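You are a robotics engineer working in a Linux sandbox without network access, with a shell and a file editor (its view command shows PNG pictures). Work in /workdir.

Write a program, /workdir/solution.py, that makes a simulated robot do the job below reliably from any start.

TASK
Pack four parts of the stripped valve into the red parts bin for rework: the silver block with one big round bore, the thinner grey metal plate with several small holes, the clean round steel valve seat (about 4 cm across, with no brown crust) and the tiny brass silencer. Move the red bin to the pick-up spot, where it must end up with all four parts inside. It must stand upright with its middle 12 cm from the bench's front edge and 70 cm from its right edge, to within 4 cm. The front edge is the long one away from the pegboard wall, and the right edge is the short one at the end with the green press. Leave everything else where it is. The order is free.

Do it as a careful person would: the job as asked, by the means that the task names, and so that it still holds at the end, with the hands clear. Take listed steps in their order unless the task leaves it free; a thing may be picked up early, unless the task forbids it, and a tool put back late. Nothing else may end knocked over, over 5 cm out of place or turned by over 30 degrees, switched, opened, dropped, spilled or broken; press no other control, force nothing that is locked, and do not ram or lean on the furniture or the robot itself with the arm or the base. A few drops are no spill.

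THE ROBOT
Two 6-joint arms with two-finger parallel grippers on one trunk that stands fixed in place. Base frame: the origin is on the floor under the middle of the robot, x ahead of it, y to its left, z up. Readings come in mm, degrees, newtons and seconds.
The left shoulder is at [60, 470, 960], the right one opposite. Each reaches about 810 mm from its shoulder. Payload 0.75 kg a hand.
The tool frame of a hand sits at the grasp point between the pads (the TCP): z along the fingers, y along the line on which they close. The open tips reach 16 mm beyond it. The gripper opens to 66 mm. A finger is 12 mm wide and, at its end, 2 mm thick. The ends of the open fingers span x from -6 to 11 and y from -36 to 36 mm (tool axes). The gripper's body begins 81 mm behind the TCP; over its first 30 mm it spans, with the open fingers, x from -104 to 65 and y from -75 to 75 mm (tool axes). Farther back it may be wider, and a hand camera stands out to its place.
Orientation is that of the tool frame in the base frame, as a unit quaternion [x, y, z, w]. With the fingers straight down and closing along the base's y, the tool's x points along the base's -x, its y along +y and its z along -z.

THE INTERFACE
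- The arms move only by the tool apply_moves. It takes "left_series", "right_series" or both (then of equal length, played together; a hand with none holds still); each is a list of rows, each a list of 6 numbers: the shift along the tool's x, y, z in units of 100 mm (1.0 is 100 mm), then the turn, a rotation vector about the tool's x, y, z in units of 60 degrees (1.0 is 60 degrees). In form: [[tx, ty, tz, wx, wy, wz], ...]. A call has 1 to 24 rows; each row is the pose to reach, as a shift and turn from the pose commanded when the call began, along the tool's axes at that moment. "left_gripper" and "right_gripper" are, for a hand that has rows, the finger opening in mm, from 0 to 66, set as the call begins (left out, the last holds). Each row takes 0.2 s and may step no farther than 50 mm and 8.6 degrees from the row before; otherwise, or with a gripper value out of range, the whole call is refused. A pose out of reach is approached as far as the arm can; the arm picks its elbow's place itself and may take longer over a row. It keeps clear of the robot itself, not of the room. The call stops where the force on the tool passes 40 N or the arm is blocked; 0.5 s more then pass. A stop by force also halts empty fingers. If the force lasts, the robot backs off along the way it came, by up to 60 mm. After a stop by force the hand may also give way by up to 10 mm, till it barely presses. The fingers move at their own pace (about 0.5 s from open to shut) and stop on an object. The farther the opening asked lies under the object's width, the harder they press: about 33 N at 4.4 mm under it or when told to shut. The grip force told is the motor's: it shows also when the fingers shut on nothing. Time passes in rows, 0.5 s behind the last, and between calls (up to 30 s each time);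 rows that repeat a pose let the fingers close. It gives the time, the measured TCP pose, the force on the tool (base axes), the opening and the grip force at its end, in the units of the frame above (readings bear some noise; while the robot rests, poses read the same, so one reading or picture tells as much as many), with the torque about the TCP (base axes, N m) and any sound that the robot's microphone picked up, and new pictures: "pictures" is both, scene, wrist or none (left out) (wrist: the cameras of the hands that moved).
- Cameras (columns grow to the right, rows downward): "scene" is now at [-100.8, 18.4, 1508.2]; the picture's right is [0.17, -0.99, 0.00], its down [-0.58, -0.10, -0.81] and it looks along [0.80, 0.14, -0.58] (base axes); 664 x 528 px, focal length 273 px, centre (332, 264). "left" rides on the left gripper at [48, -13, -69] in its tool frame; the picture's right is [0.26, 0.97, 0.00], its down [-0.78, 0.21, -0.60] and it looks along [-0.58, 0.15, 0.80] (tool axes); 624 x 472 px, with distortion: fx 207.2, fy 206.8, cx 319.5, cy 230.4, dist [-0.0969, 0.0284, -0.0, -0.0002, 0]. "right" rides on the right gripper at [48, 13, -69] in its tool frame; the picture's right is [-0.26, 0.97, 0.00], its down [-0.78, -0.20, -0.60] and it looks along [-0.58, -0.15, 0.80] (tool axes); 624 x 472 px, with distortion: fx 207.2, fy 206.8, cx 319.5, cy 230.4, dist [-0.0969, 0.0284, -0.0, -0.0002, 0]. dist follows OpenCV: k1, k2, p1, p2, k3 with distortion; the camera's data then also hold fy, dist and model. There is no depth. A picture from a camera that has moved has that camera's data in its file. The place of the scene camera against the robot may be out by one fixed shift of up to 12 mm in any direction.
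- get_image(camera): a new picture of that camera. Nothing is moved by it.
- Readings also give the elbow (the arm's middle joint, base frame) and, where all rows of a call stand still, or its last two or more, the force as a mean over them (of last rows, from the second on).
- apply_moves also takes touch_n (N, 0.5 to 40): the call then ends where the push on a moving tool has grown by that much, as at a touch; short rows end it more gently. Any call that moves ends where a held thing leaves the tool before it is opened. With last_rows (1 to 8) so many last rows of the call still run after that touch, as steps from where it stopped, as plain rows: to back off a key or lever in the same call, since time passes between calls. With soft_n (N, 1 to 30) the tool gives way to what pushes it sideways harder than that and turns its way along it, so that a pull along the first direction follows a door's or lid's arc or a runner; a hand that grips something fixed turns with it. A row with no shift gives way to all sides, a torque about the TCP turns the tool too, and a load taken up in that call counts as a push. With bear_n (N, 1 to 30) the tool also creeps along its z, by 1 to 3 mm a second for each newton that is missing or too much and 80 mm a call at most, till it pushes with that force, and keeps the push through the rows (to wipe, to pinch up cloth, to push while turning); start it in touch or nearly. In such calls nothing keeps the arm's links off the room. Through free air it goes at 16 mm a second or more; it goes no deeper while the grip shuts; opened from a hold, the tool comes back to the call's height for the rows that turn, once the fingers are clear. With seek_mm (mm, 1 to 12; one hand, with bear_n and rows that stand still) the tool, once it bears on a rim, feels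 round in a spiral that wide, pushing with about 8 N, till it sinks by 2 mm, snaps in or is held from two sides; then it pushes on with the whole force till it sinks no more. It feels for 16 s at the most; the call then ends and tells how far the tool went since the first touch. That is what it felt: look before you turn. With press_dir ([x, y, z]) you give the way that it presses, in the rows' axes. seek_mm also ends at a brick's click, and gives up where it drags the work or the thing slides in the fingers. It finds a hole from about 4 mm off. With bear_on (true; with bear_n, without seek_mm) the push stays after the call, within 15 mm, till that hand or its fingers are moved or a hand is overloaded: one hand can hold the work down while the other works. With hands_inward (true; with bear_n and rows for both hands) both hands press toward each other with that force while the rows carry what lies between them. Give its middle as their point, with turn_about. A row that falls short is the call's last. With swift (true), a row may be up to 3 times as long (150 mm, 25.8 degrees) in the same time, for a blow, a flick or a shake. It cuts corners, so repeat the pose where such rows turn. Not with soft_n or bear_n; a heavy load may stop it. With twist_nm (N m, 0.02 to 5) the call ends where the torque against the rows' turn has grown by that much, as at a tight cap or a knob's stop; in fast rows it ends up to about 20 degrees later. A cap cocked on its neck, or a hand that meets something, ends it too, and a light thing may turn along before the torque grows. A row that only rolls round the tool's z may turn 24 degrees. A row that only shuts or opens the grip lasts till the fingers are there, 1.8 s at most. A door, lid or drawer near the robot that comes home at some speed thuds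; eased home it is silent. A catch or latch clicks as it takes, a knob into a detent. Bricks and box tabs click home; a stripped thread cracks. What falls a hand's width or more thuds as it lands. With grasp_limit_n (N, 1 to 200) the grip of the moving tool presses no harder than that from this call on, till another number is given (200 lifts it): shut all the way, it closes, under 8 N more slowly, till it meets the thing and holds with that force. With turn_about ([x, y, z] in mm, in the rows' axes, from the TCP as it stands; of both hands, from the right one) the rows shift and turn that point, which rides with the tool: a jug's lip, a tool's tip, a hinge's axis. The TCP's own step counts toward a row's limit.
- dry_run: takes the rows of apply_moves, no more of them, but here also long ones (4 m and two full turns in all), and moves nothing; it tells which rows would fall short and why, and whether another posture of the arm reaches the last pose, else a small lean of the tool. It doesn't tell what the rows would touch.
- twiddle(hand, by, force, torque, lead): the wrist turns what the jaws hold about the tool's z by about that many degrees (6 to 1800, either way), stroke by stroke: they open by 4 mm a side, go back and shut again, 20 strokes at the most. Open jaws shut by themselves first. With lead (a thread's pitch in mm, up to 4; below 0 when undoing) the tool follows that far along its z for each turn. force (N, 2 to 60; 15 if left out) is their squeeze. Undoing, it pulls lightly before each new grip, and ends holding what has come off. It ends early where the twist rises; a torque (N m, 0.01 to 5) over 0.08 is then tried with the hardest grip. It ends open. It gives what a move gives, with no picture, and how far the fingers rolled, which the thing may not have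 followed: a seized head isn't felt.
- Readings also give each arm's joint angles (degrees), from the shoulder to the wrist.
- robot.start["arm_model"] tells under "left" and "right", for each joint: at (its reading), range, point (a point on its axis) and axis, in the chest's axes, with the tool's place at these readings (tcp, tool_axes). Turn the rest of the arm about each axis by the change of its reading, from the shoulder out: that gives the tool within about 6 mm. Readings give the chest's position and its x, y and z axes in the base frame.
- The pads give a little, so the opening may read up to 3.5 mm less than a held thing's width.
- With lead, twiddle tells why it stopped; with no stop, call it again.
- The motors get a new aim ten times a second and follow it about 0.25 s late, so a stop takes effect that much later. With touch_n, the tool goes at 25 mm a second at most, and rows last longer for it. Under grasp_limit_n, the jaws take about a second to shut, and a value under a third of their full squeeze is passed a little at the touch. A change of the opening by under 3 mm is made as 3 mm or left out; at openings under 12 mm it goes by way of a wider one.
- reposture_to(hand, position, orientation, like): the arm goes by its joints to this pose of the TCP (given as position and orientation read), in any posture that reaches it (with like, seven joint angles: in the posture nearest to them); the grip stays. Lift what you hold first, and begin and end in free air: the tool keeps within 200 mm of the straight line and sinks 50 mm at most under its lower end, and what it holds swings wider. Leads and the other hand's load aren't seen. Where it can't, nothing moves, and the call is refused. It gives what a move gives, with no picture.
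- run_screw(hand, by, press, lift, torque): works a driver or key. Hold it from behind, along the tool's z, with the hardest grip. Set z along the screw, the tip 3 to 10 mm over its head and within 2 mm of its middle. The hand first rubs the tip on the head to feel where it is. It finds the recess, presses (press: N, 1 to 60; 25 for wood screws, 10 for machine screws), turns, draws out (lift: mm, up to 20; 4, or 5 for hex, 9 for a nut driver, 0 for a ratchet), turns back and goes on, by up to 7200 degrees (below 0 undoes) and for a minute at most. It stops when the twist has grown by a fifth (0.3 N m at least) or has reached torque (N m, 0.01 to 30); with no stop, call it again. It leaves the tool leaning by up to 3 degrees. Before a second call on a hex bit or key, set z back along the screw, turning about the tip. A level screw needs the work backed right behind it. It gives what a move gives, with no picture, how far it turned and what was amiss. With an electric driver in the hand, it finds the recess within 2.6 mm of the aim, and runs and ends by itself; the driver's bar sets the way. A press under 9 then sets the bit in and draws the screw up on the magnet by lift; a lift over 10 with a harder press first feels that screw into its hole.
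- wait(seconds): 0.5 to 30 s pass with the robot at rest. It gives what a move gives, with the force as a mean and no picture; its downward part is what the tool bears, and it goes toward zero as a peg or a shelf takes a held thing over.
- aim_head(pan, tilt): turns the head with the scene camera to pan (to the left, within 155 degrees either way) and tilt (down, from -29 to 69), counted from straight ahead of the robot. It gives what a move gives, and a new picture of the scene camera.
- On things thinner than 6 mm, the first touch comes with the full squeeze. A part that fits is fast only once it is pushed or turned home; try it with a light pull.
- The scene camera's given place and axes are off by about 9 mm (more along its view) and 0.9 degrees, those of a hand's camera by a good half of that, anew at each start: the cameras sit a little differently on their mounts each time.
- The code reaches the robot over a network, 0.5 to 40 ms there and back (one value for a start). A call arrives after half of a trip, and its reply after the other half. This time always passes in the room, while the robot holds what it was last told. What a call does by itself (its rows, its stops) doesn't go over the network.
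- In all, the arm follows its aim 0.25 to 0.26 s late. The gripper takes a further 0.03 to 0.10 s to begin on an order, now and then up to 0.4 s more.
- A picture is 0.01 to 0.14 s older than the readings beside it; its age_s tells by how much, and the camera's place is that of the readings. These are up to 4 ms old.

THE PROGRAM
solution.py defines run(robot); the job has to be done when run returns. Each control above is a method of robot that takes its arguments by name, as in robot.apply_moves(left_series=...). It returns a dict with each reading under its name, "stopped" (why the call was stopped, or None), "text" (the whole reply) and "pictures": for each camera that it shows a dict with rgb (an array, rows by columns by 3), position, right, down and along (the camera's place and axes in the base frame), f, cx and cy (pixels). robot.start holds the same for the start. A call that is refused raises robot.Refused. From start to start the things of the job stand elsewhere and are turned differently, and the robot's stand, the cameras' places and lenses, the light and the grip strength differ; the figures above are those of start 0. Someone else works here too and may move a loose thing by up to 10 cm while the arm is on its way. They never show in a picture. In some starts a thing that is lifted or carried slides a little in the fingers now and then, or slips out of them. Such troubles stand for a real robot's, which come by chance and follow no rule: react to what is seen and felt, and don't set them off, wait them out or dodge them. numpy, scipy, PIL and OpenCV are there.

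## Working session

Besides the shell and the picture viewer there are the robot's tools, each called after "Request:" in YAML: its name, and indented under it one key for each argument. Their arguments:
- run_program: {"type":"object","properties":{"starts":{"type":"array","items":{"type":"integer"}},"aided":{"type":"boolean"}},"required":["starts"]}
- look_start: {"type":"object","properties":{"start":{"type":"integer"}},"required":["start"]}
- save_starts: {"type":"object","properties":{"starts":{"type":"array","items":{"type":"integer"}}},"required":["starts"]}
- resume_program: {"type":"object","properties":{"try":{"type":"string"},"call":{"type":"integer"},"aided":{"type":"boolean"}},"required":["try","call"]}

Start 0 reads:
t: 0.0
left_position: [245.5, 665.2, 1139.9]
left_orientation: [0.0, 1.0, -0.009, -0.011]
left_force: [0.2, -0.1, 0.7]
left_ft_torque: [-0.05, 0.05, 0.02]
left_grip_width: 65.9
left_gripper_force: 0.1
left_joint angles: [-46.3, -14.2, 0.0, 89.9, -0.2, 105.9, -46.4]
left_elbow: [49.0, 458.1, 1265.1]
right_position: [274.3, -94.1, 1145.9]
right_orientation: [0.0, 1.0, -0.005, -0.003]
right_force: [-0.2, -0.5, -0.4]
right_ft_torque: [0.0, -0.03, 0.04]
right_grip_width: 65.9
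right_gripper_force: 0.1
right_joint angles: [60.3, 21.1, 0.0, 43.9, 0.0, 115.8, 60.2]
right_elbow: [141.0, -328.1, 1219.0]
chest position: [0.2, 0.2, 959.9]
chest axes: [[1.0, 0.0, 0.0], [0.0, 1.0, 0.0], [0.0, 0.0, 1.0]]
head pan, tilt: [9.8, 35.8]
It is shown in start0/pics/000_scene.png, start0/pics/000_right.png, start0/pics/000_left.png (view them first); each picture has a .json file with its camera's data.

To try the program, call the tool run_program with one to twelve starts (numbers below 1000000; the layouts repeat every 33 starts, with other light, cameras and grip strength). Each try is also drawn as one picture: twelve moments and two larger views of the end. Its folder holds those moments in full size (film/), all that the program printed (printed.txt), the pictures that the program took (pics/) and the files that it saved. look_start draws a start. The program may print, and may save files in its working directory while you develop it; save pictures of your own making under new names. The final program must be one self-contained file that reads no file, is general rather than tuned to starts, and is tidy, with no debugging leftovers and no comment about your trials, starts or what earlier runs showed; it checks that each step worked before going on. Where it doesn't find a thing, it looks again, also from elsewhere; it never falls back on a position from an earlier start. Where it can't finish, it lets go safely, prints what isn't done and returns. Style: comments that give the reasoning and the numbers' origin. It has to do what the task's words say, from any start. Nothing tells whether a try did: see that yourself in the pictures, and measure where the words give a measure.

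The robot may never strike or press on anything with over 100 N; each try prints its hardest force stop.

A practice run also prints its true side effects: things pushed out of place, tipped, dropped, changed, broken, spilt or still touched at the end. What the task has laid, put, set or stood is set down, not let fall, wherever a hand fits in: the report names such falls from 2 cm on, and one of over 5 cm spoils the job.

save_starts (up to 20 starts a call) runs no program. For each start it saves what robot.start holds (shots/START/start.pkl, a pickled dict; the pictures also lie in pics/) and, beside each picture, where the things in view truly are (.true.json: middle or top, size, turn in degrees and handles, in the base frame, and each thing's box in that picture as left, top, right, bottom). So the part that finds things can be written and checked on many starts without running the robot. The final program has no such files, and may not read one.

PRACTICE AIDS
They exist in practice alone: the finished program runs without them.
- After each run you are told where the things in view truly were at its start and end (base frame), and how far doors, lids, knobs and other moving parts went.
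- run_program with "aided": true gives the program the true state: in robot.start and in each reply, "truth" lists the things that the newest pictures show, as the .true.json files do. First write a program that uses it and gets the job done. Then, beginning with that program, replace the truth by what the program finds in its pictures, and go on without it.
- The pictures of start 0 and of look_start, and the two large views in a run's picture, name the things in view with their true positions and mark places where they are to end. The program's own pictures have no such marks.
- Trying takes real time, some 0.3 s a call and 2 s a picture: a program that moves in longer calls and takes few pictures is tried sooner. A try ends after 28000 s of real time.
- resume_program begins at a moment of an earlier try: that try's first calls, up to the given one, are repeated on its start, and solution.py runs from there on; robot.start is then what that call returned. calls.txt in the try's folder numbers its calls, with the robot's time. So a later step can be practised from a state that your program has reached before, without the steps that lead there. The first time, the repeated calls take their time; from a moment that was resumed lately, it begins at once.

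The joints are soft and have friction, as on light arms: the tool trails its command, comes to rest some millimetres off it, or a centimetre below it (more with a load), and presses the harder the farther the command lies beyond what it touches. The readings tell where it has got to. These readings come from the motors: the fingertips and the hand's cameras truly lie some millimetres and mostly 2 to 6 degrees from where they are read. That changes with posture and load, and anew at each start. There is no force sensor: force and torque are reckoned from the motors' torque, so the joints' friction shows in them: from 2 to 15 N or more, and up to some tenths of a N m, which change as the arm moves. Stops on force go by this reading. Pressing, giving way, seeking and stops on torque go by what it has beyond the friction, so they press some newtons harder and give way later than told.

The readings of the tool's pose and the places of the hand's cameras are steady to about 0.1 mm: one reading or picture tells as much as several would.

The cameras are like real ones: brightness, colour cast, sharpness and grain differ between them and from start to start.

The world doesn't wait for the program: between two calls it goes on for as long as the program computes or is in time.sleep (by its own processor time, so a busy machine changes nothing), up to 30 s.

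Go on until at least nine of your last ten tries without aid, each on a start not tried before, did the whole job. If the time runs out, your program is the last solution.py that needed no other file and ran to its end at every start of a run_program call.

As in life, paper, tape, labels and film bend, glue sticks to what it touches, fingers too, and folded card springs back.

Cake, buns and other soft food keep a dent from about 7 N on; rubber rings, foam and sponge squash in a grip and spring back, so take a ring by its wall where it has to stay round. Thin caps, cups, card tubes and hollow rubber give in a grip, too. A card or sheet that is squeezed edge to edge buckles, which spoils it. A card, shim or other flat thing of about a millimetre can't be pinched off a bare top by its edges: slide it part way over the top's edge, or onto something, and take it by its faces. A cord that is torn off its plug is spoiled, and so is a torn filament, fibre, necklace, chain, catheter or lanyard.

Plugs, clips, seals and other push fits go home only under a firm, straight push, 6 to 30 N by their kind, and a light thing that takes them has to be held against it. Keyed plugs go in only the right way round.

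```bash
cd /workdir; ls -laR . | head -50; cat start0/pics/*.json; nproc; free -g; python3 -c "import cv2, scipy, numpy; print(cv2.__version__, scipy.__version__, numpy.__version__)"; pip list 2>/dev/null
```

```text
.:
total 16
drwxr-xr-x  4 agent agent 4096 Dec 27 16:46 .
drwxr-xr-x 22 root  root  4096 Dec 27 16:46 ..
drwxr-xr-x  2 agent agent 4096 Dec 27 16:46 pics
drwxr-xr-x  3 agent agent 4096 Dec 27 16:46 start0

./pics:
total 8
drwxr-xr-x 2 agent agent 4096 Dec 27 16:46 .
drwxr-xr-x 4 agent agent 4096 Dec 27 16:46 ..

./start0:
total 12
drwxr-xr-x 3 agent agent 4096 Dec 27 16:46 .
drwxr-xr-x 4 agent agent 4096 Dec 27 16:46 ..
drwxr-xr-x 2 agent agent 4096 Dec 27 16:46 pics

./start0/pics:
total 1288
drwxr-xr-x 2 agent agent   4096 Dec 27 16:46 .
drwxr-xr-x 3 agent agent   4096 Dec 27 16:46 ..
-rw-r--r-- 1 agent agent    274 Jan  1  1970 000_left.json
-rw-r--r-- 1 agent agent 371762 Jan  1  1970 000_left.png
-rw-r--r-- 1 agent agent    275 Jan  1  1970 000_right.json
-rw-r--r-- 1 agent agent 394953 Jan  1  1970 000_right.png
-rw-r--r-- 1 agent agent    196 Jan  1  1970 000_scene.json
-rw-r--r-- 1 agent agent 527982 Jan  1  1970 000_scene.png
{"position": [200.8, 653.3, 1210.1], "right": [-0.2557, 0.9667, -0.0121], "down": [0.7874, 0.2156, 0.5775], "along": [0.5608, 0.1381, -0.8163], "f": 207.2, "cx": 319.5, "cy": 230.4, "fy": 206.8, "dist": [-0.0969, 0.0284, -0.0, -0.0002, 0], "model": "radial", "age_s": 0.023}{"position": [227.6, -80.6, 1215.5], "right": [0.2559, 0.9666, -0.0116], "down": [0.7789, -0.1991, 0.5947], "along": [0.5725, -0.1612, -0.8039], "f": 207.2, "cx": 319.5, "cy": 230.4, "fy": 206.8, "dist": [-0.0969, 0.0284, -0.0, -0.0002, 0], "model": "radial", "age_s": 0.028}{"position": [-100.8, 18.4, 1508.2], "right": [0.1707, -0.9853, 0.0], "down": [-0.5758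, -0.0998, -0.8115], "along": [0.7996, 0.1385, -0.5844], "f": 272.7, "cx": 332.0, "cy": 264.0, "age_s": 0.028}2
               total        used        free      shared  buff/cache   available
Mem:               3           0           3           0           0           3
Swap:              0           0           0
4.12.0 1.16.1 2.3.5
```

View /workdir/start0/pics/000_scene.png

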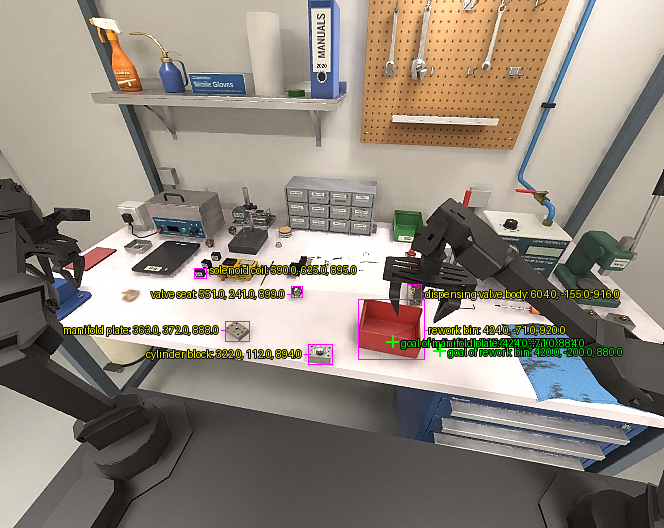

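View /workdir/start0/pics/000_right.png

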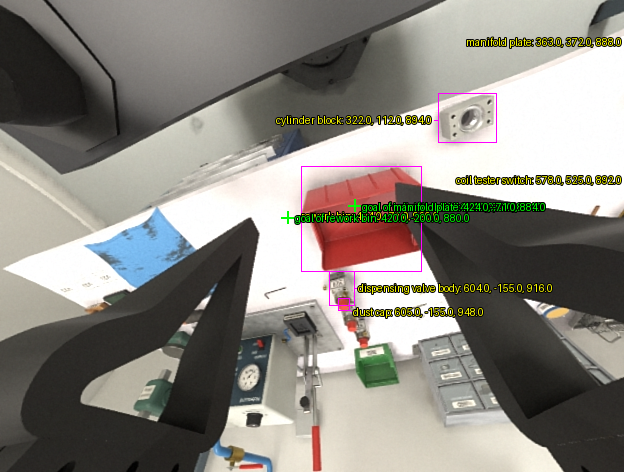

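View /workdir/start0/pics/000_left.png

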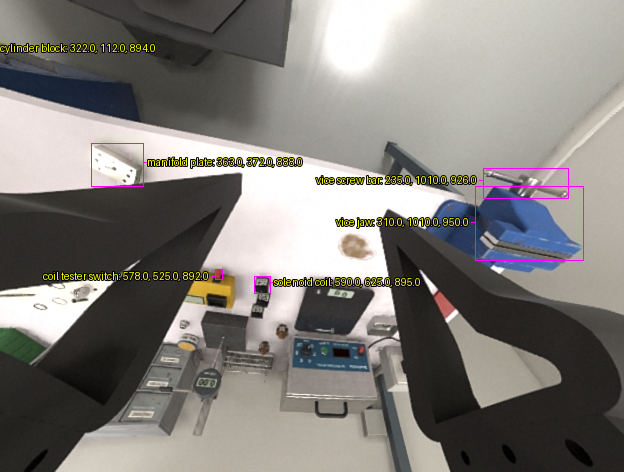

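Request:
save_starts:
  starts: [0,1,2,3,4,5,6,7,8,9,10,11,12,13,14,15,16,17,18,19]

```text
shots/0: start.pkl, pics/000_scene.true.json, pics/000_right.true.json, pics/000_left.true.json
shots/1: start.pkl, pics/000_scene.true.json, pics/000_right.true.json, pics/000_left.true.json
shots/2: start.pkl, pics/000_scene.true.json, pics/000_right.true.json, pics/000_left.true.json
shots/3: start.pkl, pics/000_scene.true.json, pics/000_right.true.json, pics/000_left.true.json
shots/4: start.pkl, pics/000_scene.true.json, pics/000_right.true.json, pics/000_left.true.json
shots/5: start.pkl, pics/000_scene.true.json, pics/000_right.true.json, pics/000_left.true.json
shots/6: start.pkl, pics/000_scene.true.json, pics/000_right.true.json, pics/000_left.true.json
shots/7: start.pkl, pics/000_scene.true.json, pics/000_right.true.json, pics/000_left.true.json
shots/8: start.pkl, pics/000_scene.true.json, pics/000_right.true.json, pics/000_left.true.json
shots/9: start.pkl, pics/000_scene.true.json, pics/000_right.true.json, pics/000_left.true.json
shots/10: start.pkl, pics/000_scene.true.json, pics/000_right.true.json, pics/000_left.true.json
shots/11: start.pkl, pics/000_scene.true.json, pics/000_right.true.json, pics/000_left.true.json
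shots/12: start.pkl, pics/000_scene.true.json, pics/000_right.true.json, pics/000_left.true.json
shots/13: start.pkl, pics/000_scene.true.json, pics/000_right.true.json, pics/000_left.true.json
shots/14: start.pkl, pics/000_scene.true.json, pics/000_right.true.json, pics/000_left.true.json
shots/15: start.pkl, pics/000_scene.true.json, pics/000_right.true.json, pics/000_left.true.json
shots/16: start.pkl, pics/000_scene.true.json, pics/000_right.true.json, pics/000_left.true.json
shots/17: start.pkl, pics/000_scene.true.json, pics/000_right.true.json, pics/000_left.true.json
shots/18: start.pkl, pics/000_scene.true.json, pics/000_right.true.json, pics/000_left.true.json
shots/19: start.pkl, pics/000_scene.true.json, pics/000_right.true.json, pics/000_left.true.json
```

```bash
cd /workdir; ls shots/0 shots/0/pics; cat shots/0/pics/000_scene.true.json; echo; cat shots/0/pics/000_right.true.json; echo; python3 -c "
import pickle, pprint
d=pickle.load(open('shots/0/start.pkl','rb'))
for k,v in d.items():
    if k=='pictures':
        for c,p in v.items(): print(c,{a:(b if a!='rgb' else b.shape) for a,b in p.items()})
    else: print(k, v)
"
```

```text
shots/0:
pics
start.pkl

shots/0/pics:
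000_left.json
000_left.png
000_left.true.json
000_right.json
000_right.png
000_right.true.json
000_scene.json
000_scene.png
000_scene.true.json
{"time_s": 0.0, "things": [{"name": "valve seat", "centre": [551.0, 241.0, 899.0], "size": [36.0, 36.0, 39.0], "yaw": -76.0, "tilt": 0, "foot_top_z": [880.0, 919.0], "box": [291, 286, 302, 297]}, {"name": "rework bin", "top": [424.0, -71.0, 884.0], "size": [111.0, 156.0], "yaw": -3.0}, {"name": "cylinder block", "centre": [322.0, 112.0, 894.0], "size": [38.0, 60.0, 29.0], "yaw": -176.0, "tilt": 0, "foot_top_z": [880.0, 909.0], "box": [308, 344, 332, 364]}, {"name": "manifold plate", "centre": [363.0, 372.0, 888.0], "size": [38.0, 61.0, 17.0], "yaw": 155.0, "tilt": 1, "foot_top_z": [879.0, 897.0], "box": [225, 321, 249, 341]}, {"name": "rework bin", "centre": [424.0, -71.0, 920.0], "size": [125.0, 170.0, 80.0], "yaw": -3.0, "tilt": 0, "foot_top_z": [880.0, 960.0], "handles": [[419.0, -153.0, 920.0]], "box": [358, 299, 424, 359]}, {"name": "workbench top", "top": [630.0, 150.0, 880.0], "size": [2000.0, 600.0], "yaw": -90.0}, {"name": "dust cap", "centre": [605.0, -155.0, 948.0], "size": [23.0, 23.0, 16.0], "yaw": -86.0, "tilt": 0, "foot_top_z": [940.0, 956.0]}, {"name": "vice jaw", "centre": [310.0, 1010.0, 950.0], "moves": "slides", "axis": [-1.0, 0.0, 0.0], "now": 0.0, "shut_open": [0.0, 80.0]}, {"name": "vice screw bar", "centre": [235.0, 1010.0, 926.0], "handles": [[233.0, 1010.0, 926.0]], "moves": "turns", "axis": [1.0, 0.0, 0.0], "pivot": [251.0, 1010.0, 926.0], "now": 0.0, "shut_open": [0.0, 200.0]}, {"name": "dispensing valve body", "centre": [604.0, -155.0, 916.0], "size": [38.0, 61.0, 71.0], "yaw": -86.0, "tilt": 0, "foot_top_z": [880.0, 951.0], "box": [407, 284, 421, 305]}, {"name": "solenoid coil", "centre": [590.0, 625.0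, 895.0], "size": [30.0, 22.0, 30.0], "yaw": -80.0, "tilt": 0, "foot_top_z": [880.0, 909.0], "box": [194, 268, 206, 278]}, {"name": "coil tester switch", "centre": [578.0, 525.0, 892.0], "moves": "turns", "axis": [0.0, 1.0, 0.0], "pivot": [590.0, 525.0, 898.0], "now": -25.0, "shut_open": [-25.0, 25.0]}]}
{"time_s": 0.0, "things": [{"name": "valve seat", "centre": [551.0, 241.0, 899.0], "size": [36.0, 36.0, 39.0], "yaw": -76.0, "tilt": 0, "foot_top_z": [880.0, 919.0]}, {"name": "rework bin", "top": [424.0, -71.0, 884.0], "size": [111.0, 156.0], "yaw": -3.0}, {"name": "cylinder block", "centre": [322.0, 112.0, 894.0], "size": [38.0, 60.0, 29.0], "yaw": -176.0, "tilt": 0, "foot_top_z": [880.0, 909.0], "box": [438, 93, 496, 142]}, {"name": "manifold plate", "centre": [363.0, 372.0, 888.0], "size": [38.0, 61.0, 17.0], "yaw": 155.0, "tilt": 1, "foot_top_z": [879.0, 897.0], "box": [640, -4, 846, 92]}, {"name": "rework bin", "centre": [424.0, -71.0, 920.0], "size": [125.0, 170.0, 80.0], "yaw": -3.0, "tilt": 0, "foot_top_z": [880.0, 960.0], "handles": [[419.0, -153.0, 920.0]], "box": [301, 166, 421, 271]}, {"name": "workbench top", "top": [630.0, 150.0, 880.0], "size": [2000.0, 600.0], "yaw": -90.0}, {"name": "dust cap", "centre": [605.0, -155.0, 948.0], "size": [23.0, 23.0, 16.0], "yaw": -86.0, "tilt": 0, "foot_top_z": [940.0, 956.0], "box": [338, 298, 349, 310]}, {"name": "vice jaw", "centre": [310.0, 1010.0, 950.0], "moves": "slides", "axis": [-1.0, 0.0, 0.0], "now": 0.0, "shut_open": [0.0, 80.0]}, {"name": "vice screw bar", "centre": [235.0, 1010.0, 926.0], "handles": [[233.0, 1010.0, 926.0]], "moves": "turns", "axis": [1.0, 0.0, 0.0], "pivot": [251.0, 1010.0, 926.0], "now": 0.0, "shut_open": [0.0, 200.0]}, {"name": "dispensing valve body", "centre": [604.0, -155.0, 916.0], "size":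 [38.0, 61.0, 71.0], "yaw": -86.0, "tilt": 0, "foot_top_z": [880.0, 951.0], "box": [329, 271, 354, 305]}, {"name": "solenoid coil", "centre": [590.0, 625.0, 895.0], "size": [30.0, 22.0, 30.0], "yaw": -80.0, "tilt": 0, "foot_top_z": [880.0, 909.0]}, {"name": "coil tester switch", "centre": [578.0, 525.0, 892.0], "moves": "turns", "axis": [0.0, 1.0, 0.0], "pivot": [590.0, 525.0, 898.0], "now": -25.0, "shut_open": [-25.0, 25.0], "box": [744, 170, 775, 188]}]}
stopped None
text t: 0.0
left_position: [245.5, 665.2, 1139.9]
left_orientation: [0.0, 1.0, -0.009, -0.011]
left_force: [0.2, -0.1, 0.7]
left_ft_torque: [-0.05, 0.05, 0.02]
left_grip_width: 65.9
left_gripper_force: 0.1
left_joint angles: [-46.3, -14.2, 0.0, 89.9, -0.2, 105.9, -46.4]
left_elbow: [49.0, 458.1, 1265.1]
right_position: [274.3, -94.1, 1145.9]
right_orientation: [0.0, 1.0, -0.005, -0.003]
right_force: [-0.2, -0.5, -0.4]
right_ft_torque: [0.0, -0.03, 0.04]
right_grip_width: 65.9
right_gripper_force: 0.1
right_joint angles: [60.3, 21.1, 0.0, 43.9, 0.0, 115.8, 60.2]
right_elbow: [141.0, -328.1, 1219.0]
chest position: [0.2, 0.2, 959.9]
chest axes: [[1.0, 0.0, 0.0], [0.0, 1.0, 0.0], [0.0, 0.0, 1.0]]
head pan, tilt: [9.8, 35.8]
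t 0.0
left_position [245.5, 665.2, 1139.9]
left_orientation [0.0, 1.0, -0.009, -0.011]
left_force [0.2, -0.1, 0.7]
left_ft_torque [-0.05, 0.05, 0.02]
left_grip_width 65.9
left_gripper_force 0.1
left_joint angles [-46.3, -14.2, 0.0, 89.9, -0.2, 105.9, -46.4]
left_elbow [49.0, 458.1, 1265.1]
right_position [274.3, -94.1, 1145.9]
right_orientation [0.0, 1.0, -0.005, -0.003]
right_force [-0.2, -0.5, -0.4]
right_ft_torque [0.0, -0.03, 0.04]
right_grip_width 65.9
right_gripper_force 0.1
right_joint angles [60.3, 21.1, 0.0, 43.9, 0.0, 115.8, 60.2]
right_elbow [141.0, -328.1, 1219.0]
chest position [0.2, 0.2, 959.9]
chest axes [[1.0, 0.0, 0.0], [0.0, 1.0, 0.0], [0.0, 0.0, 1.0]]
head pan, tilt [9.8, 35.8]
scene {'position': array([-100.8,   18.4, 1508.2]), 'right': array([ 0.1707, -0.9853,  0.    ]), 'down': array([-0.5758, -0.0998, -0.8115]), 'along': array([ 0.7996,  0.1385, -0.5844]), 'f': 272.7, 'cx': 332.0, 'cy': 264.0, 'age_s': 0.028, 'rgb': (528, 664, 3)}
right {'position': array([ 227.6,  -80.6, 1215.5]), 'right': array([ 0.2559,  0.9666, -0.0116]), 'down': array([ 0.7789, -0.1991,  0.5947]), 'along': array([ 0.5725, -0.1612, -0.8039]), 'f': 207.2, 'cx': 319.5, 'cy': 230.4, 'fy': 206.8, 'dist': array([-0.0969,  0.0284, -0.    , -0.0002,  0.    ]), 'model': 'radial', 'age_s': 0.028, 'rgb': (472, 624, 3)}
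left {'position': array([ 200.8,  653.3, 1210.1]), 'right': array([-0.2557,  0.9667, -0.0121]), 'down': array([0.7874, 0.2156, 0.5775]), 'along': array([ 0.5608,  0.1381, -0.8163]), 'f': 207.2, 'cx': 319.5, 'cy': 230.4, 'fy': 206.8, 'dist': array([-0.0969,  0.0284, -0.    , -0.0002,  0.    ]), 'model': 'radial', 'age_s': 0.023, 'rgb': (472, 624, 3)}
arm_model {'left': {'at': [-46.32, -14.21, 0.0, 89.91, -0.18, 105.88, -46.38], 'range': [[-175.0, 175.0], [-104.0, 70.0], [0.0, 0.0], [2.0, 178.0], [-175.0, 175.0], [-105.0, 126.0], [-175.0, 175.0]], 'point': [[60.0, 470.0, -48.1], [60.0, 470.0, 0.0], [60.0, 470.0, 0.0], [49.0, 458.5, 305.4], [182.8, 598.6, 354.8], [249.8, 668.7, 379.6], [247.6, 666.8, 274.8]], 'axis': [[0.0, 0.0, -1.0], [-0.7232, 0.6907, 0.0], [0.0, 0.0, 0.0], [-0.7232, 0.6907, 0.0], [-0.6693, -0.7008, -0.247], [-0.7237, 0.6901, 0.0031], [0.0212, 0.0178, 0.9996]], 'slides': [False, False, False, False, False, False, False], 'tcp': [245.6, 665.2, 179.9], 'tool_axes': [[-0.9998, -0.0003, 0.0204], [-0.0006, 0.9998, -0.0178], [-0.0204, -0.0178, -0.9996]]}, 'right': {'at': [60.31, 21.06, 0.0, 43.88, 0.03, 115.78, 60.23], 'range': [[-175.0, 175.0], [-104.0, 70.0], [0.0, 0.0], [2.0, 178.0], [-175.0, 175.0], [-105.0, 126.0], [-175.0, 175.0]], 'point': [[60.0, -470.0, -48.0], [60.0, -470.0, 0.0], [60.0, -470.0, 0.0], [140.9, -328.1, 258.6], [230.7, -170.7, 343.3], [275.5, -92.0, 385.6], [274.8, -93.1, 280.9]], 'axis': [[0.0, 0.0, 1.0], [-0.8687, 0.4953, 0.0], [0.0, 0.0, 0.0], [-0.8687, 0.4953, 0.0], [0.4487, 0.7869, 0.4236], [-0.8688, 0.4951, 0.0005], [-0.0067, -0.0107, -0.9999]], 'slides': [False, False, False, False, False, False, False], 'tcp': [274.3, -94.2, 185.9], 'tool_axes': [[-1.0, -0.0008, 0.0059], [-0.0009, 0.9999, -0.0107], [-0.0059, -0.0107, -0.9999]]}}
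```

Request:
save_starts:
  starts: [20,21,22,23,24,25,26,27,28,29,30,31,32]

```text
shots/20: start.pkl, pics/000_scene.true.json, pics/000_right.true.json, pics/000_left.true.json
shots/21: start.pkl, pics/000_scene.true.json, pics/000_right.true.json, pics/000_left.true.json
shots/22: start.pkl, pics/000_scene.true.json, pics/000_right.true.json, pics/000_left.true.json
shots/23: start.pkl, pics/000_scene.true.json, pics/000_right.true.json, pics/000_left.true.json
shots/24: start.pkl, pics/000_scene.true.json, pics/000_right.true.json, pics/000_left.true.json
shots/25: start.pkl, pics/000_scene.true.json, pics/000_right.true.json, pics/000_left.true.json
shots/26: start.pkl, pics/000_scene.true.json, pics/000_right.true.json, pics/000_left.true.json
shots/27: start.pkl, pics/000_scene.true.json, pics/000_right.true.json, pics/000_left.true.json
shots/28: start.pkl, pics/000_scene.true.json, pics/000_right.true.json, pics/000_left.true.json
shots/29: start.pkl, pics/000_scene.true.json, pics/000_right.true.json, pics/000_left.true.json
shots/30: start.pkl, pics/000_scene.true.json, pics/000_right.true.json, pics/000_left.true.json
shots/31: start.pkl, pics/000_scene.true.json, pics/000_right.true.json, pics/000_left.true.json
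shots/32: start.pkl, pics/000_scene.true.json, pics/000_right.true.json, pics/000_left.true.json
```

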